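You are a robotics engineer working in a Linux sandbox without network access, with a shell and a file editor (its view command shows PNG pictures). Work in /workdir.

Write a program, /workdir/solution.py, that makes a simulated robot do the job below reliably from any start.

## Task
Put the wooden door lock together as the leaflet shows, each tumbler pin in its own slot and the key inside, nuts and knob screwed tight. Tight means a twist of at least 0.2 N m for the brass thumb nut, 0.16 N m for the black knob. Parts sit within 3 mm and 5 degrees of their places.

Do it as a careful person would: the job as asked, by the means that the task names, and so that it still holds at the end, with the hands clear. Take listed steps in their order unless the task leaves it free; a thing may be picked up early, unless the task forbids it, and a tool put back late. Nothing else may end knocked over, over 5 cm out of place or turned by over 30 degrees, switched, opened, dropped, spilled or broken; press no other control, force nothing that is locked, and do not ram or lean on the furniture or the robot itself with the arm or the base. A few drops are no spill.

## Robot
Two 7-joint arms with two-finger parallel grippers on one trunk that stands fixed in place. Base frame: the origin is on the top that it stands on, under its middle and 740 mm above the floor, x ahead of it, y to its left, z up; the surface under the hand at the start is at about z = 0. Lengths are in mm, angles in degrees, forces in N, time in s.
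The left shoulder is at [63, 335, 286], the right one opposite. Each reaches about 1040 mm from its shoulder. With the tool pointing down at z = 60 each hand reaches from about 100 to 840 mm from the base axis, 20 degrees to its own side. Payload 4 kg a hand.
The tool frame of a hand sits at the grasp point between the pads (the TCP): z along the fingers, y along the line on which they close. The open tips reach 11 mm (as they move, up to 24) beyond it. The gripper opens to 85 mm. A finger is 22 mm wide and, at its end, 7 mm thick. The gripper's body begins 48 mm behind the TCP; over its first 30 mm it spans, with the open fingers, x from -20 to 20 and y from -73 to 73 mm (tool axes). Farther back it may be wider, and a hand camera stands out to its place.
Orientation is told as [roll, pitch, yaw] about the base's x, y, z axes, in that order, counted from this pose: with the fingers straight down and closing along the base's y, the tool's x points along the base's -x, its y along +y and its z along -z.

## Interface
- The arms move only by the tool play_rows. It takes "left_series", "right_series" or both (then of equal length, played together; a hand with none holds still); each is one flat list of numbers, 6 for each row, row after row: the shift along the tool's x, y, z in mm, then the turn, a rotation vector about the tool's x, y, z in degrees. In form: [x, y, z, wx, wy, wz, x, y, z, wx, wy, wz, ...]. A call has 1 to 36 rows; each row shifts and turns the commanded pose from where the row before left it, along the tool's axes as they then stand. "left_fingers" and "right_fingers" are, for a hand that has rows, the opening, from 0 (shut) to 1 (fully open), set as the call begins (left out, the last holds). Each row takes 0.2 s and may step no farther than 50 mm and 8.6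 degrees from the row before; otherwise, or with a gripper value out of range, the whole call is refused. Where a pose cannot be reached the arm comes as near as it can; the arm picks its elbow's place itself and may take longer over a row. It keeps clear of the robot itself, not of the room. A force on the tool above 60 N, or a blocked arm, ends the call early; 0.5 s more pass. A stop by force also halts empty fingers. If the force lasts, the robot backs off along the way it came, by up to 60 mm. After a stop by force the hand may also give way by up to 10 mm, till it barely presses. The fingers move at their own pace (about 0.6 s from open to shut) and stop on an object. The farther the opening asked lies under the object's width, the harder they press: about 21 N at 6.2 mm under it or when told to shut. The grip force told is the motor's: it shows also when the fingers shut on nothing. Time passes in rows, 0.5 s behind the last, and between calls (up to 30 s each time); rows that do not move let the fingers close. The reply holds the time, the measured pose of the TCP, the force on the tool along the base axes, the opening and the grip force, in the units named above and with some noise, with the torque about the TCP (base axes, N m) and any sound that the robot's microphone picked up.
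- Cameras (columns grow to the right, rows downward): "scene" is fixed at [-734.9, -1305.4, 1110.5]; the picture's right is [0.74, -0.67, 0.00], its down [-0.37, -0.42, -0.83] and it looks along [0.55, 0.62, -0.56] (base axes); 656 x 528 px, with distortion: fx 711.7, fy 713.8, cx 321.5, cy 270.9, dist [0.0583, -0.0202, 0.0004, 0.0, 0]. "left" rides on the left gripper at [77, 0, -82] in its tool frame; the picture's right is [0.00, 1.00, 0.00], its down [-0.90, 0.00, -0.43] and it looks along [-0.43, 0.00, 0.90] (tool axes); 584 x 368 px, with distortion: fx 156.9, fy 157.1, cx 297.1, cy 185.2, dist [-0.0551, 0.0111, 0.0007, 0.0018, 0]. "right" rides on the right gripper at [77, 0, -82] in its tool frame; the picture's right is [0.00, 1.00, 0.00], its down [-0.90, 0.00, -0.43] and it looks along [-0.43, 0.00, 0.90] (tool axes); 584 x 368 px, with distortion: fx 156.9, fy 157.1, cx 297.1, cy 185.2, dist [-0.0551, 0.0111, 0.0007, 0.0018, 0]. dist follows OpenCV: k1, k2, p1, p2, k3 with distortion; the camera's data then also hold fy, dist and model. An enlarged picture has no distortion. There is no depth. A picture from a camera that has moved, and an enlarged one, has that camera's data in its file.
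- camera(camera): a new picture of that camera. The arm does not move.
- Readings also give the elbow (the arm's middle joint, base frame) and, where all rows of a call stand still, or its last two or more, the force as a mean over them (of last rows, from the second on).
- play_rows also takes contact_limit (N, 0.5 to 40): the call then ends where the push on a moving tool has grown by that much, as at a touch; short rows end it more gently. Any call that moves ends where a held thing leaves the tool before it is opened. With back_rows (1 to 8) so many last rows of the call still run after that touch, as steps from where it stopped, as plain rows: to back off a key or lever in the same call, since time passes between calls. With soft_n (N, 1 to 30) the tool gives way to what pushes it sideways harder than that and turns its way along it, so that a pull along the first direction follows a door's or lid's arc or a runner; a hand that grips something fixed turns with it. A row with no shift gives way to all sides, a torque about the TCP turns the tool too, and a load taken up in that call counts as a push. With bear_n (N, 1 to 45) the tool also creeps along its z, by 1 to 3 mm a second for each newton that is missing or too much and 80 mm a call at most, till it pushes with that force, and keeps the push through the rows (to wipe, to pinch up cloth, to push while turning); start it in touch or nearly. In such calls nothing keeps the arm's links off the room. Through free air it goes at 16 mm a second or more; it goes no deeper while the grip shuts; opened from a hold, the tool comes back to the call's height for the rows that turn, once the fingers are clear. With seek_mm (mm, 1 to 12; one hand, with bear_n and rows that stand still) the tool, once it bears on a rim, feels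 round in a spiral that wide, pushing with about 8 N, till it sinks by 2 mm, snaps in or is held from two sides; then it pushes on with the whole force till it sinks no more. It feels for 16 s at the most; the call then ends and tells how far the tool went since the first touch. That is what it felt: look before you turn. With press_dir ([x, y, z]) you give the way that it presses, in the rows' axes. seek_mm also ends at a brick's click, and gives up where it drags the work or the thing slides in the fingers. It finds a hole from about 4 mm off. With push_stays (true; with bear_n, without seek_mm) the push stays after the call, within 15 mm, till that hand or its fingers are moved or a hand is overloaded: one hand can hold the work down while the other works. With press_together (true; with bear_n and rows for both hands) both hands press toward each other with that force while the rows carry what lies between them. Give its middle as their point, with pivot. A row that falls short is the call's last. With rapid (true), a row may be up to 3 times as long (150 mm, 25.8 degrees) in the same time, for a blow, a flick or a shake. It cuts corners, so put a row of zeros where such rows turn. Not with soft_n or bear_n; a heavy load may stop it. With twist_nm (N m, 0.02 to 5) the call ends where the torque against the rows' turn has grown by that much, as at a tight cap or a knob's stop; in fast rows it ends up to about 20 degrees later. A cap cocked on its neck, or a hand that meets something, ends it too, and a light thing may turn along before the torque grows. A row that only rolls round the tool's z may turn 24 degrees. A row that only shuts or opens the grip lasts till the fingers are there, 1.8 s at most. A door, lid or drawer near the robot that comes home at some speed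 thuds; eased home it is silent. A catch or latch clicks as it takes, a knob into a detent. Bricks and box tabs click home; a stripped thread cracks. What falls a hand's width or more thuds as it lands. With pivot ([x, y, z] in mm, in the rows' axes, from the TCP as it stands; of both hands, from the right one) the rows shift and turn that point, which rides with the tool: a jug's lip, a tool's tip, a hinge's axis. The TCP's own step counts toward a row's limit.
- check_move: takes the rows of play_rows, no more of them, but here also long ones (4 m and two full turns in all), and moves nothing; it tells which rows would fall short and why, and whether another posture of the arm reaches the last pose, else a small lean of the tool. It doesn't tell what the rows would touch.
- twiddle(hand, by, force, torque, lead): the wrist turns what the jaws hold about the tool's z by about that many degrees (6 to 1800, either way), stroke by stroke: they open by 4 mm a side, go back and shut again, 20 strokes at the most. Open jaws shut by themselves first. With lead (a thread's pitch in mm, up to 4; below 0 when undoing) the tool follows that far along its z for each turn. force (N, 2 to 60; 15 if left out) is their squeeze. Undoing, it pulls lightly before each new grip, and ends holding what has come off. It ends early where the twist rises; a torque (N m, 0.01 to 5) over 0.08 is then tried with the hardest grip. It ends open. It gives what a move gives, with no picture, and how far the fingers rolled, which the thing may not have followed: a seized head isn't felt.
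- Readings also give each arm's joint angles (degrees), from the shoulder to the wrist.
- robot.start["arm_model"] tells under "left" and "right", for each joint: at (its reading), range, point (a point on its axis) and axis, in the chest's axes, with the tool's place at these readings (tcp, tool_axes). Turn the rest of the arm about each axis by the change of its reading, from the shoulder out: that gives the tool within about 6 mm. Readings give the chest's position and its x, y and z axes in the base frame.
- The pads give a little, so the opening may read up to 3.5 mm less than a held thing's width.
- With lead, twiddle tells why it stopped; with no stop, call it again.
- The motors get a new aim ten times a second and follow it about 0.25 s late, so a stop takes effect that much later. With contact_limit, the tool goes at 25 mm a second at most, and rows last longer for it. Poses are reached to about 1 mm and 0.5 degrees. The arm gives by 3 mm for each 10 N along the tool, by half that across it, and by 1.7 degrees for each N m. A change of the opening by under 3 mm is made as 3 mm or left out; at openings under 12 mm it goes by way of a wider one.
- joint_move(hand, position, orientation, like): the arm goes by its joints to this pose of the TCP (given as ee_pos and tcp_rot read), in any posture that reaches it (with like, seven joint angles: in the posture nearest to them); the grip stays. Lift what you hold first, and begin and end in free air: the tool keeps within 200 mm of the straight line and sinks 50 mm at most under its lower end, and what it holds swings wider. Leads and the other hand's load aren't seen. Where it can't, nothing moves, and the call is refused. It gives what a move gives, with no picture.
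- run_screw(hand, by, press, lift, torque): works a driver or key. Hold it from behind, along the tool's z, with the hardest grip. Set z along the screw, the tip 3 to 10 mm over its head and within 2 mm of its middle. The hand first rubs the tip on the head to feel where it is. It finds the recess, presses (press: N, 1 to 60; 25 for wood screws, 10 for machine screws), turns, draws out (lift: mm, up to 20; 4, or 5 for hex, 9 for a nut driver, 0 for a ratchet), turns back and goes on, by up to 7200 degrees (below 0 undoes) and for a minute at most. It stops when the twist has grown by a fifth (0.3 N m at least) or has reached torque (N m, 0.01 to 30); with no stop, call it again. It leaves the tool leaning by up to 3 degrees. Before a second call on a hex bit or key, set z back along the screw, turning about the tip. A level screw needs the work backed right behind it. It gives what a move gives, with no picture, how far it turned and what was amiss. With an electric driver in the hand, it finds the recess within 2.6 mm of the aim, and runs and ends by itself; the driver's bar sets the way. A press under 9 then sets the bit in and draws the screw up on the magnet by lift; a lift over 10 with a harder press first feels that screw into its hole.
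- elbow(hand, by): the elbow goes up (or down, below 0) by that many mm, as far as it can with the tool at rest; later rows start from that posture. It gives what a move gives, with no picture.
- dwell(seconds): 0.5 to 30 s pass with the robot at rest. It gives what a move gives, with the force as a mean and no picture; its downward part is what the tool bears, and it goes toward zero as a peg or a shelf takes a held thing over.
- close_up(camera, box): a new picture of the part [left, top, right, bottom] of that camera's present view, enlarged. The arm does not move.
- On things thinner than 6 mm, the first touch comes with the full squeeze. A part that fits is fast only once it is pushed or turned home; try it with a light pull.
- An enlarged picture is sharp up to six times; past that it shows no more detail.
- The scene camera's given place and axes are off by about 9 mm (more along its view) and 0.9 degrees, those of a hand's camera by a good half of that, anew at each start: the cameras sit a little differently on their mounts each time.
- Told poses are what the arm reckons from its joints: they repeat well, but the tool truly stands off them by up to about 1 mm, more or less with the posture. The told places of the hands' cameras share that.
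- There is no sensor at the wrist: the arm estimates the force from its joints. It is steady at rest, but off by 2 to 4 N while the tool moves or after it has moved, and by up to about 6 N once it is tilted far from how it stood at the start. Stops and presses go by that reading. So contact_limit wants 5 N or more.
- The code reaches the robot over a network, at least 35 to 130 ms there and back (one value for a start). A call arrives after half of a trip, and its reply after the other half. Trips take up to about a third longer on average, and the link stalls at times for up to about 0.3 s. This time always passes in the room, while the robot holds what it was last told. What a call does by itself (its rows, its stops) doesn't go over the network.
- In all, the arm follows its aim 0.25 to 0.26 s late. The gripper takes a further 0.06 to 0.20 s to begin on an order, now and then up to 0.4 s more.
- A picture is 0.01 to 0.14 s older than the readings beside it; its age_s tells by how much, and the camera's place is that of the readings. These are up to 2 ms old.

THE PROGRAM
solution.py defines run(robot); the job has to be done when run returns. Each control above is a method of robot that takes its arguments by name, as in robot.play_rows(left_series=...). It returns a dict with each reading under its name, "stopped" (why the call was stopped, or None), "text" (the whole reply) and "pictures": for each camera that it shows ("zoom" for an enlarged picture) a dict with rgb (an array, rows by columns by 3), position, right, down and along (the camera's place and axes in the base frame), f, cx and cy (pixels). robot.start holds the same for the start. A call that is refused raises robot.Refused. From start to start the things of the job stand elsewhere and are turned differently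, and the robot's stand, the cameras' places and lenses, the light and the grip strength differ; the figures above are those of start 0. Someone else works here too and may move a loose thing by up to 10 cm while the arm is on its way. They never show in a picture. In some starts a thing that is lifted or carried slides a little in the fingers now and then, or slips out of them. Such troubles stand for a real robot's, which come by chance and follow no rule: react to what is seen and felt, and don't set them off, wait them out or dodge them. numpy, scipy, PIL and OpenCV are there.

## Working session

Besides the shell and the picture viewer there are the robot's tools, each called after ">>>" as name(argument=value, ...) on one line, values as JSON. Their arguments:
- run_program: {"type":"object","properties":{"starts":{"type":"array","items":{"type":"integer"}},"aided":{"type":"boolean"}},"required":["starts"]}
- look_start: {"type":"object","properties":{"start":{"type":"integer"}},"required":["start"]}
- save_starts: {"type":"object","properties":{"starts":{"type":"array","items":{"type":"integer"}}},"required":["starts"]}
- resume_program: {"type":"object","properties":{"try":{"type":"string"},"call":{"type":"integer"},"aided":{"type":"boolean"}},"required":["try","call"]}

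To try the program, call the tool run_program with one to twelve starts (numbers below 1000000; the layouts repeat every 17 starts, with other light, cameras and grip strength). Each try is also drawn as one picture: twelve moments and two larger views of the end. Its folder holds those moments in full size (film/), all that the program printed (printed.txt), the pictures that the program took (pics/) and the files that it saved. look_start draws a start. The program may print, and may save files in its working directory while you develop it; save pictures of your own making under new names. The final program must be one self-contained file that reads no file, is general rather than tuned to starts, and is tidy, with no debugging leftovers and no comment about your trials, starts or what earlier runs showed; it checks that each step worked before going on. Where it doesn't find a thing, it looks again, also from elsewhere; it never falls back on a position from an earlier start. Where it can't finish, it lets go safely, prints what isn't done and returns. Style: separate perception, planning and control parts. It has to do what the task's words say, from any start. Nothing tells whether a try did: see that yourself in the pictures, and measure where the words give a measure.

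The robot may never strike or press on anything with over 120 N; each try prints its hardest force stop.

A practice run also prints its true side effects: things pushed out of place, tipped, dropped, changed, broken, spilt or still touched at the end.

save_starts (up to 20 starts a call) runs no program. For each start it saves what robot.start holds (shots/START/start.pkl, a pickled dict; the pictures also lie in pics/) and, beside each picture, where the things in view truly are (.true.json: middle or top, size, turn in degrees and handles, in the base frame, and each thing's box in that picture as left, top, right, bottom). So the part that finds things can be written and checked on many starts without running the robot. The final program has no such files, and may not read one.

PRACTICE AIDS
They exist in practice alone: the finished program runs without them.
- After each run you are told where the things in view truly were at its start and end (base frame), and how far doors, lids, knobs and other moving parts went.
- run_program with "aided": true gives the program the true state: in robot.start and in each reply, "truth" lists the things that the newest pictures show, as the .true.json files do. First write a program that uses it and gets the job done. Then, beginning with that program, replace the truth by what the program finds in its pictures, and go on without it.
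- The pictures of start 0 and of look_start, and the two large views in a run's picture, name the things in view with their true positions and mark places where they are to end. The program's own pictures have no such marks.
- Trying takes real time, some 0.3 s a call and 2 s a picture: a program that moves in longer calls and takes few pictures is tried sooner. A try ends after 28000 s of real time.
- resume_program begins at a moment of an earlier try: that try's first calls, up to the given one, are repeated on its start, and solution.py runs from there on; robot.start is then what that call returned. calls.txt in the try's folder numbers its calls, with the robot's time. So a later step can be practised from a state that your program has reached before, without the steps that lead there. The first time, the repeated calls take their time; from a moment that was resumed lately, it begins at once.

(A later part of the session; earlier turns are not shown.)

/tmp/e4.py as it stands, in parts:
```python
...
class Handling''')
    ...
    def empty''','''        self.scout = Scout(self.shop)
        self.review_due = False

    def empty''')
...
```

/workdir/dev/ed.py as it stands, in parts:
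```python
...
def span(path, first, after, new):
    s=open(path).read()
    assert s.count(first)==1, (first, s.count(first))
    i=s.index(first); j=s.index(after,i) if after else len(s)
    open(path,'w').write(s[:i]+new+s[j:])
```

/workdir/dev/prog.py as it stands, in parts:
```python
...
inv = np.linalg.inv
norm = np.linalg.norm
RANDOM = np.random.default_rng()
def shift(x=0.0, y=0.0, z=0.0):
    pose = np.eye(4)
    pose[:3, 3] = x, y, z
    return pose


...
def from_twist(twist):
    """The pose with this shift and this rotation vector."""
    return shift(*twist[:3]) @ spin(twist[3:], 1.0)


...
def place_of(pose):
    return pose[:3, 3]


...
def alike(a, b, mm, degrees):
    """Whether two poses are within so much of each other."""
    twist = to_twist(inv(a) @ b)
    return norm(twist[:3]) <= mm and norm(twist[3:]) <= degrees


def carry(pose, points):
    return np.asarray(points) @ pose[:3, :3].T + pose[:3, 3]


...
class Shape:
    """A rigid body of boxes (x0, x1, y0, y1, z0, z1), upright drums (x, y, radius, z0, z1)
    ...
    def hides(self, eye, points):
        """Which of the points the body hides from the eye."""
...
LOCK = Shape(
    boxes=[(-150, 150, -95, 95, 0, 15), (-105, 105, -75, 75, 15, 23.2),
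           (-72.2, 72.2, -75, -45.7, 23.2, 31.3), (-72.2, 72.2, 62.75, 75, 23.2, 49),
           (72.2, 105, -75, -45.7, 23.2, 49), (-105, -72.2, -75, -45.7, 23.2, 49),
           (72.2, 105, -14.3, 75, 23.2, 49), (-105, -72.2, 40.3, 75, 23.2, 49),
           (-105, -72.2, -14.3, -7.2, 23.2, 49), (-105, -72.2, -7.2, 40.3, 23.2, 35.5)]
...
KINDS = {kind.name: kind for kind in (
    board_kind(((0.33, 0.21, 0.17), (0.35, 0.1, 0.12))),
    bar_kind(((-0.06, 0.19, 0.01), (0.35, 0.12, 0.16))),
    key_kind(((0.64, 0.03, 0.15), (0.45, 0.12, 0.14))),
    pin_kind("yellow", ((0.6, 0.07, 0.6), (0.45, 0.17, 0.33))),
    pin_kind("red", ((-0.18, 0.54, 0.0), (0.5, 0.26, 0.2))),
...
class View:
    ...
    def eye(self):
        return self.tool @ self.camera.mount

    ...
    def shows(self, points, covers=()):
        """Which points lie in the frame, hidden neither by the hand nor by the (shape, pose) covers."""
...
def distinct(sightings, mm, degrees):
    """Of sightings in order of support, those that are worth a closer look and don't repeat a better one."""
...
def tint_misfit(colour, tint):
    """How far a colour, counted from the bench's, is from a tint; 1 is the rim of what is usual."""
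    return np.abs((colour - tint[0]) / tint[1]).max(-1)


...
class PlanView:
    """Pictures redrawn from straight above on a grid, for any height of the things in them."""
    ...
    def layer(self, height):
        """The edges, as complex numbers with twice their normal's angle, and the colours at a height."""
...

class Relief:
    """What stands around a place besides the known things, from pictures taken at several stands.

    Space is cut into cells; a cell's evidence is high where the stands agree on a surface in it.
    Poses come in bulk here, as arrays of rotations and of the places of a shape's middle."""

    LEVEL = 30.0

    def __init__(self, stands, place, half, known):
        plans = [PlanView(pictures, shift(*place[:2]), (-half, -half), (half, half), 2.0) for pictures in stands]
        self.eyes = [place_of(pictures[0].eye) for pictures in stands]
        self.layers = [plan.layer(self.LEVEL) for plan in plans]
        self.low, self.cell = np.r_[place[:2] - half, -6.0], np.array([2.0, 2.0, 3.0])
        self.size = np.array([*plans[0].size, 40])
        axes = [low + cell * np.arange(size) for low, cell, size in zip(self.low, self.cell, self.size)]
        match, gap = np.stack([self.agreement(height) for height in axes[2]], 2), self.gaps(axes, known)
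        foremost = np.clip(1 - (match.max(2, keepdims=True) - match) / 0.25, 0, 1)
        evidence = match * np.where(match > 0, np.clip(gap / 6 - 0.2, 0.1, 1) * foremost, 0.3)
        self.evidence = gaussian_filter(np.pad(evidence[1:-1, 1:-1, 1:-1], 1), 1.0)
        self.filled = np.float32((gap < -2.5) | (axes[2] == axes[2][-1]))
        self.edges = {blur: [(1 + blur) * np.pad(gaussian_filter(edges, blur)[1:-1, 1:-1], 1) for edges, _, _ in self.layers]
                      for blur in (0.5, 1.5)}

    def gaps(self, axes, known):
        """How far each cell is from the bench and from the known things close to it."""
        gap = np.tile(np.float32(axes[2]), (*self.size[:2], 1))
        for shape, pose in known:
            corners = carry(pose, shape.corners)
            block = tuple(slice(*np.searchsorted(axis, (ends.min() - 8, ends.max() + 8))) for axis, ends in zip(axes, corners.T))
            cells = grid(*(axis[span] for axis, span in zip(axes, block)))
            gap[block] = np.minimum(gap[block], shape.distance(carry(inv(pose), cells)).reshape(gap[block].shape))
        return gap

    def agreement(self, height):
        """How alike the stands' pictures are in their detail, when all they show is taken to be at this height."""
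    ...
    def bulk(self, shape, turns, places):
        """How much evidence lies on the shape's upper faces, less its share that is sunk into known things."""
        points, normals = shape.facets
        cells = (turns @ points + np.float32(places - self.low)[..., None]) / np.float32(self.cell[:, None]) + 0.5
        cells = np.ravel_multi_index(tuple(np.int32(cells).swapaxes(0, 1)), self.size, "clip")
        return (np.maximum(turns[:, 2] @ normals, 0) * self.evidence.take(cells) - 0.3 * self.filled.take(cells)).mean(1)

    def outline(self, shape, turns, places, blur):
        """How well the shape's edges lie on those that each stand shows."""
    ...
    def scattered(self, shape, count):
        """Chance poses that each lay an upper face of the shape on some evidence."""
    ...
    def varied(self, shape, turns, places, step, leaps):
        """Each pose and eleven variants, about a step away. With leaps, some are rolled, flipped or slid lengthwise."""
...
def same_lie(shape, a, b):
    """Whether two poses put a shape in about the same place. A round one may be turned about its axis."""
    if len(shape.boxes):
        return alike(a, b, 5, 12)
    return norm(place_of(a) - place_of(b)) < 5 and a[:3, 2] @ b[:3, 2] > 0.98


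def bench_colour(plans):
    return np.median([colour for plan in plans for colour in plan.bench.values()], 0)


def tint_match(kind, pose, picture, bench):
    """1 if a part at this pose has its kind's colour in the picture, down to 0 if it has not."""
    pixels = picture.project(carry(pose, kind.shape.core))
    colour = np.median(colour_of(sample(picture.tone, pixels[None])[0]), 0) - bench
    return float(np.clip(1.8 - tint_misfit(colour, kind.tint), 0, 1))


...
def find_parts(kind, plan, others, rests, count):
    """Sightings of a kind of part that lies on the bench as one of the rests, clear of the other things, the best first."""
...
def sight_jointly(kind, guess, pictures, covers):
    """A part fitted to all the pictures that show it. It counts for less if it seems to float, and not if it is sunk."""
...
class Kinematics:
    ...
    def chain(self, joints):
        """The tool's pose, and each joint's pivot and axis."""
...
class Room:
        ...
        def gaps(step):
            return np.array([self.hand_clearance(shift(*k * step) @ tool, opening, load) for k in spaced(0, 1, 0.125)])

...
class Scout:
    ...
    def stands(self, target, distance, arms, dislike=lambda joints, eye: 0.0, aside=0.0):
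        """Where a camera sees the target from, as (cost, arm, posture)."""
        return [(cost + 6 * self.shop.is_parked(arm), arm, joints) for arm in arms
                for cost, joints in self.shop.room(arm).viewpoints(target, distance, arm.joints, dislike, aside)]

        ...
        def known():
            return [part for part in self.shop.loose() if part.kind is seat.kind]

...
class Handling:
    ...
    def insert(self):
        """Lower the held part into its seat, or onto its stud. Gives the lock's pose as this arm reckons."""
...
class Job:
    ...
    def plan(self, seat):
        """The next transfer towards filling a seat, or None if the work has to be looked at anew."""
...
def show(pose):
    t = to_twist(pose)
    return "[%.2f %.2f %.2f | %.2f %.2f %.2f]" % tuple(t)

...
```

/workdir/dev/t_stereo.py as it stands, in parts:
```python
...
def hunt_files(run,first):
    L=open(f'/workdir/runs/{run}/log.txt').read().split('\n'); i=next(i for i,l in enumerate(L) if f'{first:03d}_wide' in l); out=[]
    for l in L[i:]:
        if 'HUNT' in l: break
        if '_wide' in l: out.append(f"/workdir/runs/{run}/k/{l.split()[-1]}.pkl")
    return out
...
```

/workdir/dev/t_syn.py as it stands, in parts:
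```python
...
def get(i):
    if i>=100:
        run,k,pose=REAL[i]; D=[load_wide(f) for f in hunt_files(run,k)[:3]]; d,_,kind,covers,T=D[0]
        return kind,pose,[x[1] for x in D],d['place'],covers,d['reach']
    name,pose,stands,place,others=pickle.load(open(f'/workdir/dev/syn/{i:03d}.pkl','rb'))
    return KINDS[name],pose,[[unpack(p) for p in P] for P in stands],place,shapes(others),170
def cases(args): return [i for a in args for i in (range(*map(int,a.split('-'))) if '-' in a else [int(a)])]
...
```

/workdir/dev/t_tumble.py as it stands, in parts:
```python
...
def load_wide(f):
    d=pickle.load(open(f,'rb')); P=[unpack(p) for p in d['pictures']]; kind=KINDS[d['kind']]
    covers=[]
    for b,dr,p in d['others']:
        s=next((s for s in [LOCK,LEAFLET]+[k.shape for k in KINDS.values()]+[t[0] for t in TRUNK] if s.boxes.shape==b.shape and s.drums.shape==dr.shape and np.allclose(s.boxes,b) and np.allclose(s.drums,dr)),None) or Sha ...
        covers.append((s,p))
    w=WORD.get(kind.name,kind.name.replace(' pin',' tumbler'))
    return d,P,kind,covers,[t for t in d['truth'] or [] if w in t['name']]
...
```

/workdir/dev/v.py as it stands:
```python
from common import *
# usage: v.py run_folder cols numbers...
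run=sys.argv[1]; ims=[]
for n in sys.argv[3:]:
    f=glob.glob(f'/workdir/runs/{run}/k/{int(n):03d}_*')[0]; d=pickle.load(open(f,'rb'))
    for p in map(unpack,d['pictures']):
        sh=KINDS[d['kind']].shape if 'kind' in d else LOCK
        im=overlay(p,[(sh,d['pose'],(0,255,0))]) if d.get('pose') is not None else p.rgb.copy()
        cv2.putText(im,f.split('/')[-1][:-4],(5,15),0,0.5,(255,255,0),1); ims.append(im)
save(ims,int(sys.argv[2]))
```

```bash
cd /workdir/dev; cat ed.py; cat > e1.py <<'EOF'
from ed import *
b=span(b,'class Relief:','    def gaps(self','''class Relief:
    """Where a kind of part may be around a place, from pictures taken at several stands.

    Space is cut into cells. A cell's evidence is high where the stands agree on a surface in it that
    no known thing accounts for, and where all of them see the part's colour against a different one.
    Poses come in bulk here, as arrays of rotations and of the places of the part's middle."""

    LEVEL = 30.0

    def __init__(self, kind, stands, place, half, known):
        plans = [PlanView(pictures, shift(*place[:2]), (-half, -half), (half, half), 2.0) for pictures in stands]
        self.kind, self.eyes = kind, [place_of(pictures[0].eye) for pictures in stands]
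        self.layers = [plan.layer(self.LEVEL) for plan in plans]
        self.low, self.cell = np.r_[place[:2] - half, -6.0], np.array([2.0, 2.0, 3.0])
        self.size = np.array([*plans[0].size, 40])
        axes = [low + cell * np.arange(size) for low, cell, size in zip(self.low, self.cell, self.size)]
        match, tinted, stark = np.stack([self.agreement(height) for height in axes[2]], 3)
        gap = self.gaps(axes, known)
        foremost = np.clip(1 - (match.max(2, keepdims=True) - match) / 0.25, 0, 1)
        evidence = match * np.where(match > 0, np.clip(gap / 6 - 0.2, 0.1, 1) * foremost * tinted, 0.3) + HULL * stark * (gap > 0)
        self.evidence = gaussian_filter(np.pad(evidence[1:-1, 1:-1, 1:-1], 1), 1.0)
        self.filled = np.float32((gap < -2.5) | (axes[2] == axes[2][-1]))
        self.edges = {blur: [(1 + blur) * np.pad(gaussian_filter(edges, blur)[1:-1, 1:-1], 1) for edges, _, _ in self.layers]
                      for blur in (0.5, 1.5)}

''')
EOF
sed -n 1,30p ed.py >/dev/null
```

```text
a,b,c,d,e=[f'/workdir/src/{n}.py' for n in ('a_models','b_perception','c_planning','d_control','e_job')]
def sub(path, old, new):
    s=open(path).read()
    assert s.count(old)==1, (path, old, s.count(old))
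    open(path,'w').write(s.replace(old,new))
def span(path, first, after, new):
    s=open(path).read()
    assert s.count(first)==1, (first, s.count(first))
    i=s.index(first); j=s.index(after,i) if after else len(s)
    open(path,'w').write(s[:i]+new+s[j:])
```

```bash
cd /workdir/dev; rm e1.py; cat > rel2.py <<'EOF'
from t_syn import *
P_=dict(hull=0.7,pop=400,per=6,pw=3,surround=0.0,scat=5,early=10,late=40,bp=0.5,tm=0.3)
P_.update(eval('dict('+os.environ.get('P','')+')'))
BACKDROPS=(((0,0,0),(0.22,0.04,0.05)),((0.4,0.02,0.11),(0.25,0.05,0.05)),((0.1,0.2,0.16),(0.6,0.11,0.09)))
class Relief2(Relief):
    def __init__(self, kind, stands, place, half, known):
        plans = [PlanView(pictures, shift(*place[:2]), (-half, -half), (half, half), 2.0) for pictures in stands]
        self.eyes = [place_of(pictures[0].eye) for pictures in stands]
        self.layers = [plan.layer(self.LEVEL) for plan in plans]
        self.low, self.cell = np.r_[place[:2] - half, -6.0], np.array([2.0, 2.0, 3.0])
        self.size = np.array([*plans[0].size, 40])
        axes = [low + cell * np.arange(size) for low, cell, size in zip(self.low, self.cell, self.size)]
        match, gap = np.stack([self.agreement(height) for height in axes[2]], 2), self.gaps(axes, known)
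        self.tints=[]
        for _,colours,shown in self.layers:
            t=np.clip(1.8-tint_misfit(colours,kind.tint),0,1); s=t*np.prod([np.clip(tint_misfit(colours,b)-0.6,0,1) for b in BACKDROPS],0)
            self.tints.append(np.float32(np.stack([t,s,np.ones_like(t)],2)*shown[...,None]))
        T=np.stack([sum(self.warp(eye,t,h) for eye,t in zip(self.eyes,self.tints)) for h in axes[2]],2)
        tinted,stark=T[...,0]/(T[...,2]+0.2),T[...,1]/(T[...,2]+0.3)
        foremost = np.clip(1 - (match.max(2, keepdims=True) - match) / 0.25, 0, 1)
        evidence = match * np.where(match > 0, np.clip(gap / 6 - 0.2, 0.1, 1) * foremost*(P_['tm']+(1-P_['tm'])*tinted**2), 0.3)+P_['hull']*stark**P_['pw']*(gap>0)
        self.evidence = gaussian_filter(np.pad(evidence[1:-1, 1:-1, 1:-1], 1), 1.0)
        self.filled = np.float32((gap < -2.5) | (axes[2] == axes[2][-1]))
        self.edges = {blur: [(1 + blur) * np.pad(gaussian_filter(edges, blur)[1:-1, 1:-1], 1) for edges, _, _ in self.layers] for blur in (0.5, 1.5)}
    def warp(self,eye,image,height):
        scale = (eye[2] - self.LEVEL) / (eye[2] - height)
        warp = np.c_[scale * np.eye(2), (1 - scale) * ((eye - self.low) / self.cell)[1::-1]]
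        return cv2.warpAffine(image, warp, image.shape[1::-1], flags=cv2.INTER_LINEAR | cv2.WARP_INVERSE_MAP)
    def score(self,shape,turns,places,blur=0.5):
        return np.maximum(self.bulk(shape,turns,places),1e-4)**P_['bp']*self.outline(shape,turns,places,blur)
    def search(self, shape, count):
        turns, places = map(np.concatenate, zip(*(self.scattered(shape, 10000) for _ in range(P_['scat']))))
        scores = np.concatenate([self.bulk(shape, *lot) for lot in zip(np.array_split(turns, 10), np.array_split(places, 10))])
        best = np.argsort(-scores)[:P_['pop']]
        for stage, step in enumerate(np.r_[np.geomspace(8, 3, P_['early']), np.geomspace(4, 0.8, P_['late'])]):
            turns, places = self.varied(shape, turns[best], places[best], step, stage >= P_['early'])
            scores = self.bulk(shape, turns, places) if stage<P_['early'] else self.score(shape,turns,places,1.5 if step > 1.8 else 0.5)
            best = 12 * np.arange(len(best)) + scores.reshape(-1, 12).argmax(1)
        leads = []; self.top=scores.max()
        for i in best[np.argsort(-scores[best])]:
            pose = from_twist(np.r_[places[i], Rotation.from_matrix(turns[i]).as_rotvec(degrees=True)]) @ shift(*-shape.middle)
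            if len(leads) < count and not any(same_lie(shape, pose, lead) for lead in leads):
                leads.append(pose)
        return leads
def bulkof(shape,pose): return np.float32(pose[None,:3,:3]),carry(pose,shape.middle)[None]
def close(shape,a,b):
    if len(shape.boxes): return alike(a@shift(*shape.middle),b@shift(*shape.middle),7,20)
    return norm(carry(a,shape.middle)-carry(b,shape.middle))<6 and a[:3,2]@b[:3,2]>0.92
def test2(i):
    kind,pose,stands,place,covers,reach=get(i); t0=time.time(); shape=kind.shape
    R=Relief2(kind,stands,place,reach+shape.radius,covers); leads=R.search(shape,24)
    if pose is None: return f'{i} {kind.name} '+' '.join(f'{show(p@shift(*shape.middle))}' for p in leads[:2])
    rank=next((k for k,p in enumerate(leads) if close(shape,p,pose)),-1); B=bulkof(shape,pose); B0=bulkof(shape,leads[0])
    near=min(norm(carry(p,shape.middle)-carry(pose,shape.middle)) for p in leads)
    return f'{i} {kind.name.split()[0]} r{rank} true b{R.bulk(shape,*B)[0]:.2f} o{R.outline(shape,*B,0.5)[0]:.2f} s{R.score(shape,*B)[0]:.2f} | top b{R.bulk(shape,*B0)[0]:.2f} o{R.outline(shape,*B0,0.5)[0]:.2f} s{R.top:.2f} d{norm(B0[1]-B[1]):.0f} near {near:.0f} {time.time()-t0:.0f}s'
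if __name__=='__main__':
    import multiprocessing as mp
    with mp.Pool(2) as pool: R=pool.map(test2,cases(sys.argv[1:]),1)
    print(*[r for r in R if ' r-1 ' in r or ' true ' not in r],sep='\n'); print('top',sum(' r0 ' in r for r in R),'missed',sum(' r-1 ' in r for r in R),'of',len(R),[r.split()[2] for r in R if ' true ' in r and ' r0 ' not in r and ' r-1 ' not in r])
EOF
python3 - <<'EOF'
import sys; sys.path.insert(0,'/workdir/dev')
from t_syn import *
def m(name,t): return from_twist(np.array(t))@shift(*-KINDS[name].shape.middle)
pickle.dump({106:m('bar',[309.38,-151.52,38.91,68.65,-70.58,-70.44]),109:m('bar',[309.38,-151.52,38.91,68.65,-70.58,-70.44]),107:m('bar',[355.53,284.70,55.18,107.60,-105.26,-27.11]),110:m('bar',[355.53,284.70,55.18,107.60,-105.26,-27.11]),108:m('front board',[829.26,2.03,22.55,-54.05,-162.88,27.85])},open('/workdir/dev/real.pkl','wb'))
EOF
export OMP_NUM_THREADS=1; time python3 rel2.py 0-36 100-111
```

```text
7 black r-1 true b0.05 o0.68 s0.16 | top b0.05 o0.44 s0.10 d174 near 72 6s
22 knob r-1 true b0.04 o0.64 s0.13 | top b0.09 o0.21 s0.06 d136 near 114 6s
25 black r-1 true b0.04 o0.48 s0.10 | top b0.07 o0.37 s0.10 d12 near 12 5s
101 black pin [253.73 -138.96 42.35 | -5.23 -61.53 11.39] [259.41 -141.01 41.14 | 6.91 -147.55 17.46]
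103 cream r-1 true b0.05 o1.17 s0.27 | top b0.13 o0.45 s0.16 d239 near 231 5s
105 black pin [448.97 -200.54 67.24 | 115.43 7.11 131.11] [449.75 -221.29 65.05 | 114.99 15.52 121.68]
top 30 missed 4 of 47 ['r20', 'r17', 'r19', 'r1', 'r1', 'r1', 'r18', 'r3', 'r1', 'r3', 'r4']
real	2m21.153s
user	4m5.144s
sys	0m17.309s
```

```bash
cd /workdir/dev; python3 - <<'EOF'
s=open('rel2.py').read()
s=s.replace("(half, half), 2.0) for pictures in stands]","(half, half), 2.0, [c for c in known if c[0].radius>200]) for pictures in stands]")
s=s.replace("""        for _,colours,shown in self.layers:
            t=np.clip(1.8-tint_misfit(colours,kind.tint),0,1); s=t*np.prod([np.clip(tint_misfit(colours,b)-0.6,0,1) for b in BACKDROPS],0)
""","""        for eye,(_,colours,shown) in zip(self.eyes,self.layers):
            ground=plans[0].places+self.LEVEL*Z; ground=eye+(ground-eye)*eye[2]/(eye[2]-self.LEVEL)
            lock=LOCK.hides(carry(inv(known[0][1]),eye),carry(inv(known[0][1]),ground)).reshape(shown.shape)
            bench,plate,wood=(np.clip(tint_misfit(colours,b)-0.6,0,1) for b in BACKDROPS)
            t=np.clip(1.8-tint_misfit(colours,kind.tint),0,1); s=t*np.where(lock,plate*wood,bench)
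""")
open('rel2.py','w').write(s)
EOF
export OMP_NUM_THREADS=1; time python3 rel2.py 0-36 100-111
```

```text
2 nut r-1 true b0.07 o0.55 s0.15 | top b0.07 o0.80 s0.21 d266 near 198 5s
6 key r-1 true b0.04 o0.90 s0.18 | top b0.08 o0.86 s0.24 d200 near 179 8s
7 black r-1 true b0.05 o0.68 s0.15 | top b0.05 o0.47 s0.10 d176 near 37 6s
20 nut r-1 true b0.07 o1.12 s0.30 | top b0.09 o0.82 s0.25 d164 near 75 5s
22 knob r-1 true b0.05 o0.64 s0.14 | top b0.07 o0.29 s0.07 d263 near 120 6s
25 black r-1 true b0.05 o0.48 s0.11 | top b0.06 o0.65 s0.16 d150 near 23 5s
101 black pin [254.97 -137.41 43.72 | -3.64 -63.37 8.44] [255.95 -137.07 48.71 | -3.59 -64.68 8.11]
103 cream r-1 true b0.07 o1.17 s0.31 | top b0.10 o0.47 s0.15 d237 near 231 6s
105 black pin [309.93 -199.80 57.05 | 21.39 -0.10 178.69] [310.22 -208.80 57.68 | -21.33 -2.88 -178.57]
top 32 missed 7 of 47 ['r5', 'r6', 'r1', 'r3', 'r13', 'r1']
real	2m35.365s
user	4m31.206s
sys	0m17.897s
```

```bash
cd /workdir/dev; python3 - <<'EOF'
s=open('rel2.py').read()
i=s.index("        for eye,(_,colours,shown) in zip(self.eyes,self.layers):"); j=s.index("        T=np.stack(")
s=s[:i]+"""        things=sorted([(PLATE,known[0][1])]+[(CASE,known[0][1])]+known[1:],key=lambda c:carry(c[1],c[0].corners)[:,2].max())
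        for eye,(_,colours,shown) in zip(self.eyes,self.layers):
            ground=plans[0].places+self.LEVEL*Z; ground=eye+(ground-eye)*eye[2]/(eye[2]-self.LEVEL)
            label=np.zeros(shown.shape,int)
            for k,(sh,at) in enumerate(things): label[sh.hides(carry(inv(at),eye),carry(inv(at),ground)).reshape(shown.shape)]=k+1
            odd=np.zeros(shown.shape)
            for k in np.unique(label[shown]):
                m=shown&(label==k); lo,hi=np.percentile(colours[m],(P_['pc'],100-P_['pc']),axis=0); odd[m]=tint_misfit(colours[m],((lo+hi)/2,(hi-lo)/2*P_['sp']+(0.08,0.02,0.02)))
            t=np.clip(1.8-tint_misfit(colours,kind.tint),0,1); s=t*np.clip(odd-0.8,0,1)
            self.tints.append(np.float32(np.stack([t,s,np.ones_like(t)],2)*shown[...,None]))
"""+s[j:]
s=s.replace("(half, half), 2.0, [c for c in known if c[0].radius>200])","(half, half), 2.0)")
s=s.replace("class Relief2","PLATE=Shape(LOCK.boxes[:1]); CASE=Shape(LOCK.boxes[1:],LOCK.drums)\nclass Relief2")
s=s.replace("P_=dict(","P_=dict(pc=15,sp=1.0,n0=1500,n1=150,k=12,")
i=s.index("        best = np.argsort(-scores)[:P_['pop']]"); j=s.index("        leads = []")
s=s[:i]+"""        steps=np.r_[np.geomspace(8, 4, P_['early']), np.geomspace(4, 0.8, P_['late'])]
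        best=np.arange(len(scores))
        for stage, (step,n) in enumerate(zip(steps,np.geomspace(P_['n0'],P_['n1'],len(steps)).astype(int))):
            best=best[np.argsort(-scores[best])]
            cell=np.int32(places[best,:2]/25+RANDOM.random(2))@(1000,1); order=np.argsort(cell,kind='stable'); rank=np.empty(len(best)); rank[order]=np.arange(len(best))-np.searchsorted(cell[order],cell[order])
            best=best[np.argsort(-scores[best]/(1+rank/P_['k']))[:n]]
            turns, places = self.varied(shape, turns[best], places[best], step, stage >= P_['early'])
            scores = np.concatenate([self.bulk(shape, *lot) if stage<P_['early'] else self.score(shape,*lot,1.5 if step > 1.8 else 0.5) for lot in zip(np.array_split(turns,n//100),np.array_split(places,n//100))])
            best = 12 * np.arange(len(best)) + scores.reshape(-1, 12).argmax(1)
"""+s[j:]
s=s.replace("early=10","early=5")
open('rel2.py','w').write(s)
EOF
export OMP_NUM_THREADS=1; time python3 rel2.py 0-36 100-111
```

```text
3 cream r-1 true b0.06 o0.74 s0.18 | top b0.10 o0.62 s0.19 d13 near 12 6s
30 cream r-1 true b0.14 o0.98 s0.37 | top b0.17 o1.04 s0.43 d9 near 9 7s
34 black r-1 true b0.10 o0.65 s0.21 | top b0.14 o0.56 s0.21 d13 near 13 6s
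35 nut r-1 true b0.07 o0.57 s0.15 | top b0.03 o1.16 s0.19 d115 near 3 6s
100 nut r-1 true b0.09 o0.98 s0.29 | top b0.11 o1.06 s0.36 d2 near 2 6s
101 black pin [375.66 -182.81 45.29 | 124.21 -18.82 -110.03] [374.30 -182.31 47.81 | 113.62 -13.35 -129.48]
104 yellow r-1 true b0.11 o1.08 s0.36 | top b0.12 o1.16 s0.40 d1 near 1 6s
105 black pin [374.11 -182.19 45.21 | 118.37 -19.36 -115.67] [381.18 -184.85 43.52 | 128.31 6.45 85.55]
top 37 missed 6 of 47 ['r1', 'r1']
real	2m48.021s
user	5m1.097s
sys	0m19.453s
```

```bash
cd /workdir/dev; python3 - <<'EOF'
s=open('rel2.py').read()
i=s.index("    def search(self, shape, count):"); j=s.index("def bulkof")
s=s[:i]+'''    def climb(self, shape, turns, places, step, leaps, edges=True):
        turns, places = self.varied(shape, turns, places, step, leaps)
        lots=zip(np.array_split(turns,len(turns)//1500+1),np.array_split(places,len(turns)//1500+1))
        scores = np.concatenate([self.score(shape,*lot,1.5 if step > 1.8 else 0.5) if edges else self.bulk(shape, *lot) for lot in lots])
        best = np.arange(0,len(scores),12) + scores.reshape(-1, 12).argmax(1)
        return turns[best],places[best],scores[best]
    def search(self, shape, count):
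        turns, places = map(np.concatenate, zip(*(self.scattered(shape, 10000) for _ in range(P_['scat']))))
        scores = np.concatenate([self.bulk(shape, *lot) for lot in zip(np.array_split(turns, 10), np.array_split(places, 10))])
        steps=np.r_[np.geomspace(8, 4, P_['early']), np.geomspace(4, 1.0, P_['late'])]
        for stage, (step,n) in enumerate(zip(steps,np.geomspace(P_['n0'],P_['n1'],len(steps)).astype(int))):
            best=np.argsort(-scores)
            cell=np.int32(places[best,:2]/25+RANDOM.random(2))@(1000,1); order=np.argsort(cell,kind='stable'); rank=np.empty(len(best)); rank[order]=np.arange(len(best))-np.searchsorted(cell[order],cell[order])
            best=best[np.argsort(-scores[best]/(1+rank/P_['k']))[:n]]
            turns,places,scores=self.climb(shape,turns[best],places[best],step,stage>=P_['early'],stage>=P_['early'])
        top=np.argsort(-scores)[:P_['vt']]; G=np.float32(Rotation.create_group('O').as_matrix())
        turns=np.r_[turns,(turns[top,None]@G).reshape(-1,3,3)]; places=np.r_[places,places[top].repeat(24,0)]
        for step in np.geomspace(3,0.7,P_['pol']):
            turns,places,scores=self.climb(shape,turns,places,step,False)
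        leads = []; self.top=scores.max()
        for i in np.argsort(-scores):
            pose = from_twist(np.r_[places[i], Rotation.from_matrix(turns[i]).as_rotvec(degrees=True)]) @ shift(*-shape.middle)
            if len(leads) < count and not any(same_lie(shape, pose, lead) for lead in leads):
                leads.append(pose)
        return leads
'''+s[j:]
s=s.replace("P_=dict(","P_=dict(vt=12,pol=20,").replace("late=40","late=30").replace("bp=0.5","bp=0.35")
s=s.replace("if __name__=='__main__':","""def find2(kind, stands, place, half, covers):
    pictures = list(itertools.chain(*stands))
    found = [sight_jointly(kind, guess, pictures, covers) for guess in Relief2(kind,stands, place, half, covers).search(kind.shape, 24)]
    return sorted(found, key=lambda sighting: -sighting.support)
if __name__=='__main__' and os.environ.get('FULL'):
    import t_syn, multiprocessing as mp; t_syn.find_perched=find2
    with mp.Pool(2) as pool: R=pool.map(test,cases(sys.argv[1:]),1)
    print(*[r for r in R if ' r0 ' not in r],sep='\\n'); print('top',sum(' r0 ' in r for r in R),'of',len(R),[r.split()[4]+'/'+r.split()[6] for r in R if ' r0 ' in r][:40])
elif __name__=='__main__':""")
open('rel2.py','w').write(s)
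EOF
export OMP_NUM_THREADS=1; time FULL=1 python3 rel2.py 0-72 100-111
```

```text
35 nut r-1 true 0.75 wrong 0.96 near 113 9s
38 nut r-1 true 0.84 wrong 0.99 near 224 9s
54 red r-1 true 0.91 wrong 0.39 near 8 12s
56 nut r1 true 0.76 wrong 0.87 near 0 11s
101 black pin 0.65 [374.32 -182.09 47.03 | 117.26 -19.27 -117.22] 0.52 [374.82 -182.11 46.70 | 114.34 19.01 120.18]
105 black pin 0.64 [374.27 -181.57 47.23 | 118.99 -16.83 -116.37] 0.53 [374.84 -181.58 46.95 | 114.92 18.63 121.63]
top 77 of 83 ['0.96/0.66', '0.94/0.63', '0.90/0.65', '0.95/0.68', '0.88/0.54', '0.92/0.64', '0.86/0.51', '0.83/0.51', '0.90/0.56', '0.94/0.75', '0.97/0.66', '0.92/0.61', '0.89/0.71', '0.88/0.55', '0.75/0.52', '0.94/0.64', '0.76/0.46', '0.83/0.57', '0.89/0.66', '0.86/0.62', '0.94/0.58', '0.79/0.55', '0.82/0.33', '0.74/0.59', '0.84/0.49', '0.96/0.61', '0.89/0.52', '0.84/0.62', '0.85/0.61', '0.91/0.58', '0.89/0.59', '0.93/0.58', '0.90/0.68', '0.86/0.42', '0.81/0.55', '0.87/0.59', '0.79/0.52', '0.84/0.65', '0.85/0.39', '0.96/0.78']
real	8m20.847s
user	15m11.994s
sys	0m37.630s
```

```bash
cd /workdir/dev; grep -A1 -E "(lead|perch) .*-> .* 0\.[67][0-9]* " ../runs/023_start54/log.txt | grep -B1 kept | cut -c1-170 | paste - - - | cut -c1-220 | head -8;  grep -A1 -E "(lead|perch) nut.*-> .* 0\.[567][0-9]* 0\.[567]" ../runs/023_start52/log.txt | grep kept | awk '{print $4}' | tr '\n' ' '
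```

```text
  284.0 #138 lead cream pin [518.17 -14.98 0.43 | -0.02 0.13 -16.17] 0.99 -> [518.07 -14.95 0.64 | -0.08 0.23 -16.18] 0.99 0.99	  284.0 #138 kept 029_lead	--
  327.2 #174 lead black pin [411.35 367.24 21.13 | 130.55 -105.58 -13.76] 0.65 -> [409.37 367.41 21.04 | 131.80 -103.87 -13.54] 0.61 0.61	  327.2 #174 kept 044_lead	--
  489.5 #260 lead black pin [269.45 43.70 7.00 | 76.69 -64.18 76.68] 0.29 -> [270.62 40.87 25.92 | 68.30 -79.76 70.16] 0.62 0.62	  489.5 #260 kept 082_lead	--
  524.4 #283 lead black pin [236.66 4.89 6.98 | 1.43 89.99 -1.43] 0.38 -> [237.34 3.69 19.44 | 8.03 99.70 6.15] 0.78 0.59	  524.4 #283 kept 092_lead	--
  568.3 #313 lead key [250.46 60.72 0.13 | 0.04 -0.04 -1.99] 0.78 -> [250.29 61.34 0.24 | -0.02 -0.08 -1.95] 0.72 0.72	  568.3 #313 kept 112_lead	--
  643.9 #349 lead black pin [238.14 3.79 6.99 | -0.00 90.00 -0.01] 0.37 -> [239.16 4.04 21.99 | -2.09 97.88 -1.95] 0.75 0.64	  643.9 #349 kept 128_lead	--
  700.3 #377 lead black pin [237.52 4.10 7.00 | 0.15 90.00 -0.15] 0.44 -> [239.66 2.50 19.09 | 3.56 101.70 2.74] 0.63 0.54	  700.3 #377 kept 147_lead	--
  708.6 #383 lead black pin [242.27 -11.73 21.18 | 1.20 178.39 23.25] 0.41 -> [242.36 -11.80 21.36 | 1.28 178.39 23.25] 0.61 0.49	  708.6 #383 kept 152_lead	--
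269_lead 271_lead 273_lead 280_lead 281_lead 282_lead 297_lead 309_lead 315_lead 319_lead 334_lead 339_lead 340_lead 344_lead 368_lead 369_lead 370_lead 371_lead 377_lead 378_lead 384_lead 392_lead 402_lead 412_lead 421_lead 422_lead 423_lead 424_lead 427_lead 428_lead 429_lead 469_lead 475_lead 534_lead 535_lead 536_lead 537_lead 540_lead 560_lead 570_lead 571_lead 591_lead 592_lead 604_lead 605_lead 609_lead 642_lead 650_lead 653_lead 657_lead 
```

```bash
cd /workdir/dev; python3 v.py 023_start54 3 44 82 92; cp ../pics/a.png ../pics/b.png; python3 v.py 023_start52 3 269 309 368; python3 -c "
import cv2,numpy as np
cv2.imwrite('/workdir/pics/a.png',np.r_[cv2.imread('/workdir/pics/b.png'),cv2.imread('/workdir/pics/a.png')])"; awk '$1>300 && $1<352' ../runs/023_start54/log.txt | grep -v kept | cut -c1-200
```

```text
  301.4 #151 held cream pin [-0.20 0.24 -0.79 | -0.02 0.38 -0.12] 0.93 14.1
  305.1 #153 held cream pin [0.05 0.05 0.22 | 0.00 -0.04 0.01] 1.0 14.1
  305.1 #154 lockfit [-0.53 -0.78 0.59 | 0.04 -0.02 0.01] 0.94
  305.1 #154 off [0.43 0.79 68.45 | 0.03 -0.07 -0.11]
  306.8 #156 held cream pin [0.02 -0.01 0.09 | 0.01 0.01 0.01] 0.95 14.1
  306.8 #157 lockfit [-0.84 -0.61 0.35 | 0.01 -0.04 -0.01] 0.95
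  306.8 #157 off [-0.37 -0.51 27.38 | -0.06 0.05 0.00]
  312.6 #160 down False [0.33 0.98 0.68 | -0.06 -0.05 0.10] [0.8, -0.1, 5.4]
  312.6 #161 held cream pin [-0.08 0.07 -0.05 | 0.00 0.02 0.13] 0.94 14.1
  312.6 #161 seated [0.19 1.05 0.74 | -0.08 -0.05 -0.03]
  317.5 #166 CHECK cream pin [0.08 0.35 0.34 | 0.01 0.00 -0.03] 1.0
  317.5 #166 PLAN black pin left  tilt 0.0 (0, 0, 18, None) 8.32 34
  327.2 #169 resting black pin [0.96 0.15 0.09 | 0.03 -0.04 0.70] 0.73
  327.2 #174 lead black pin [411.35 367.24 21.13 | 130.55 -105.58 -13.76] 0.65 -> [409.37 367.41 21.04 | 131.80 -103.87 -13.54] 0.61 0.61
  327.2 #175 lead black pin [411.91 367.57 -0.11 | -0.01 0.01 102.24] 0.61 -> [408.12 367.24 -0.10 | 0.05 -0.00 103.13] 0.83 0.83
  338.5 #178 resting black pin [-0.20 0.59 0.05 | -0.01 -0.06 -1.16] 0.66
  340.0 #179 gripped 14.1 38.7
  341.6 #181 held black pin [0.13 0.26 0.07 | 0.01 -0.09 -0.01] 1.0 14.1
```

View /workdir/pics/a.png

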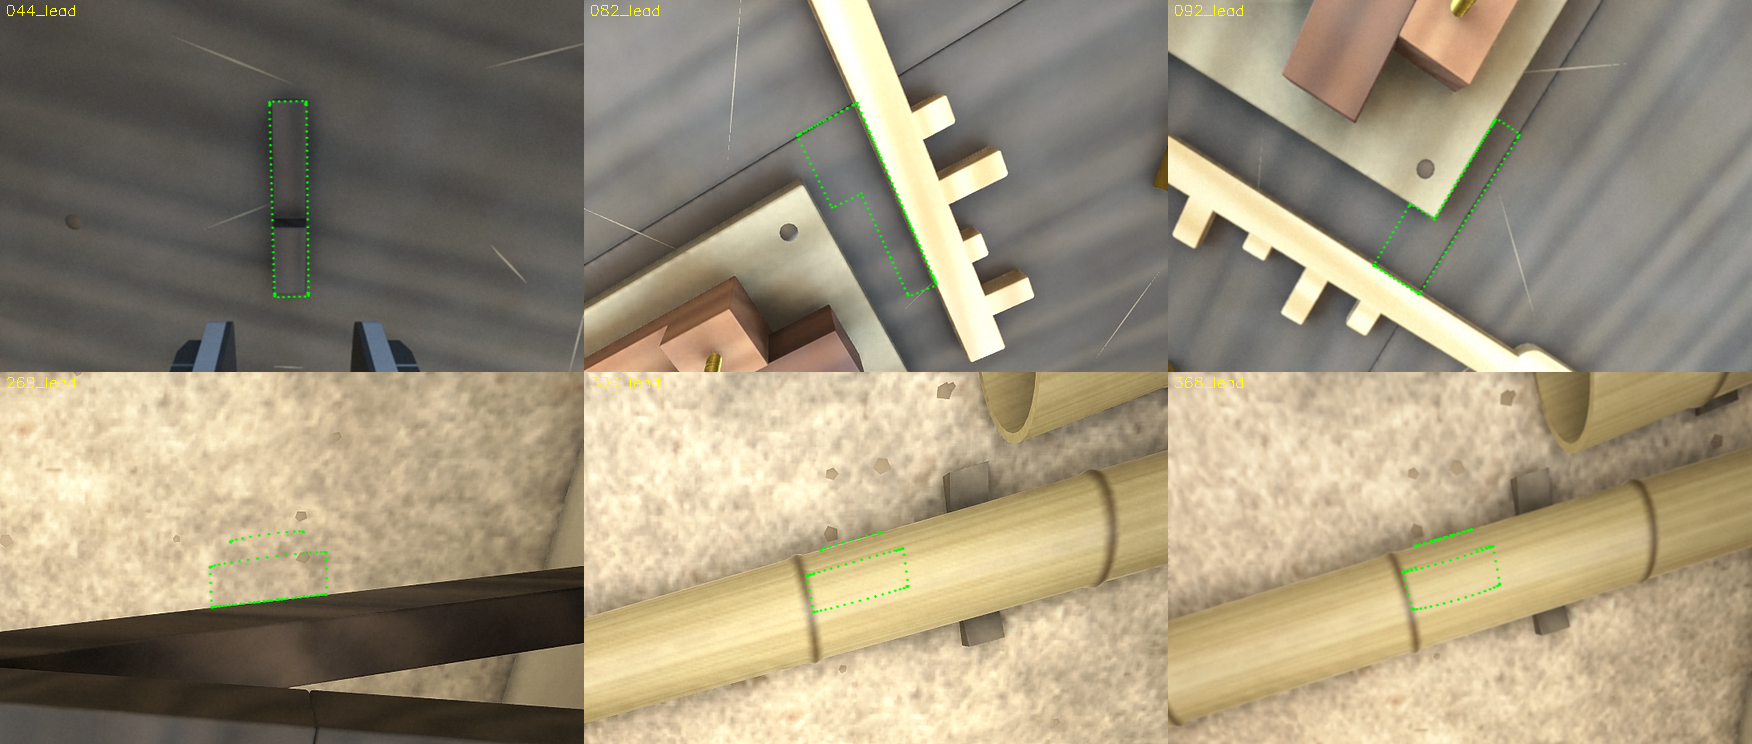

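```bash
cd /workdir/dev; cat > t_false.py <<'EOF'
from rel2 import *
def go(a):
    run,k,name=a; D=[load_wide(f) for f in hunt_files(run,k)[:3]]; d,_,_,covers,T=D[0]; kind=KINDS[name]; stands=[x[1] for x in D]; half=d['reach']+kind.shape.radius
    plans=[PlanView(P,shift(*d['place'][:2]),(-half,-half),(half,half),1.5 if kind.shape.radius<30 else 2.0,covers) for P in stands]; pics=list(itertools.chain(*stands))
    bodies=[c for c in covers if c[0].radius<200]; out=[]
    leads=[s.pose for plan in plans for s in distinct(find_parts(kind,plan,bodies,kind.rests,4),5,25)[:4]]
    for L in ([sight_jointly(kind,p,pics,covers) for p in leads],find2(kind,stands,d['place'],half,covers)):
        L=[s for s in sorted(L,key=lambda s:-s.support) if s.support][:2]
        out+=[f"{s.support:.2f}*{np.mean([tint_match(kind,s.pose,p,bench_colour(plans)) for p in pics if p.shows(carry(s.pose,kind.shape.core),covers).mean()>0.5] or [0]):.1f}@{carry(s.pose,kind.shape.middle).round().astype(int)}" for s in L]+['|']
    return f'{run[4:]} {k} {name} '+' '.join(out)
import multiprocessing as mp
C=[('023_start54',90,'black pin'),('023_start54',126,'black pin'),('023_start54',146,'black pin'),('023_start54',321,'black pin'),('023_start52',14,'black pin'),('023_start58',104,'black pin'),('023_start52',192,'knob'),('023_start54',48,'knob'),('023_start58',104,'nut'),('023_start52',53,'nut'),('023_start54',48,'cream pin'),('023_start54',48,'red pin'),('023_start54',48,'key'),('023_start54',48,'bar'),('022_start25',28,'red pin'),('022_start25',28,'black pin')]
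with mp.Pool(2) as pool: print(*pool.map(go,C,1),sep='\n')
EOF
export OMP_NUM_THREADS=1; time python3 t_false.py
```

```text
start54 90 black pin 0.29*0.8@[244   0   9] 0.28*0.8@[302  97   6] | 0.57*0.0@[ 447 -133   16] 0.55*0.0@[397 -93  60] |
start54 126 black pin 0.32*0.8@[241   4   5] 0.32*0.8@[253   4   6] | 0.28*1.0@[292  28   6] 0.28*1.0@[365  23   7] |
start54 146 black pin 0.38*0.8@[236   0   5] 0.35*0.8@[246   4   9] | 0.37*0.8@[251  -1  11] 0.30*1.0@[291  29   4] |
start54 321 black pin 0.39*0.8@[247   4   6] 0.39*0.8@[247   4   6] | 0.39*0.8@[247   4   6] 0.29*0.4@[241 -30  10] |
start52 14 black pin 0.32*0.0@[445 110   6] 0.23*0.9@[434 132  14] | 0.35*0.6@[671 218  24] 0.22*0.5@[502 -94  85] |
start58 104 black pin 0.29*0.5@[ 448 -310   14] 0.28*0.8@[ 450 -236   10] | 0.50*0.0@[ 360 -254   38] 0.45*0.0@[ 359 -248   43] |
start52 192 knob 0.27*1.0@[569 205  15] 0.22*1.0@[445 198  13] | 0.37*0.3@[668 220  25] 0.35*0.4@[679 216  26] |
start54 48 knob 0.32*0.9@[237  12  16] 0.20*0.9@[ 494 -175   18] | 0.28*1.0@[ 372 -206   50] 0.26*0.9@[ 371 -204   58] |
start58 104 nut 0.33*0.5@[ 483 -320   12] 0.31*1.0@[ 243 -277   12] | 0.65*0.0@[ 476 -262    8] 0.39*1.0@[ 329 -256   55] |
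start52 53 nut 0.19*1.0@[394  22  13] 0.12*1.0@[384  19   5] | 0.48*0.0@[525 136   5] 0.34*0.8@[518 197  63] |
start54 48 cream pin 0.13*0.6@[ 554 -196    6] 0.11*1.0@[330  43   5] | 0.53*1.0@[238  26  35] 0.53*1.0@[235  43  28] |
start54 48 red pin 0.27*0.2@[316  25   6] | 0.44*0.0@[ 360 -101   31] 0.36*1.0@[359 -99  40] |
start54 48 key 0.25*0.0@[252  55   7] | 0.48*0.8@[ 259 -123   38] 0.35*0.9@[207  33  30] |
start54 48 bar 0.01*0.0@[272  35  11] | 0.25*0.0@[ 411 -376   47] 0.24*0.6@[ 310 -274   72] |
start25 28 red pin 0.36*0.8@[378 143  11] 0.04*0.0@[412  79   8] | 0.47*0.8@[400 122  46] 0.46*0.8@[402 127  38] |
start25 28 black pin 0.43*0.7@[779 -71   8] 0.41*0.7@[779 -83   6] | 0.42*0.0@[410  77  22] 0.34*0.7@[754 -19  13] |
real	5m26.747s
user	9m22.180s
sys	0m9.855s
```

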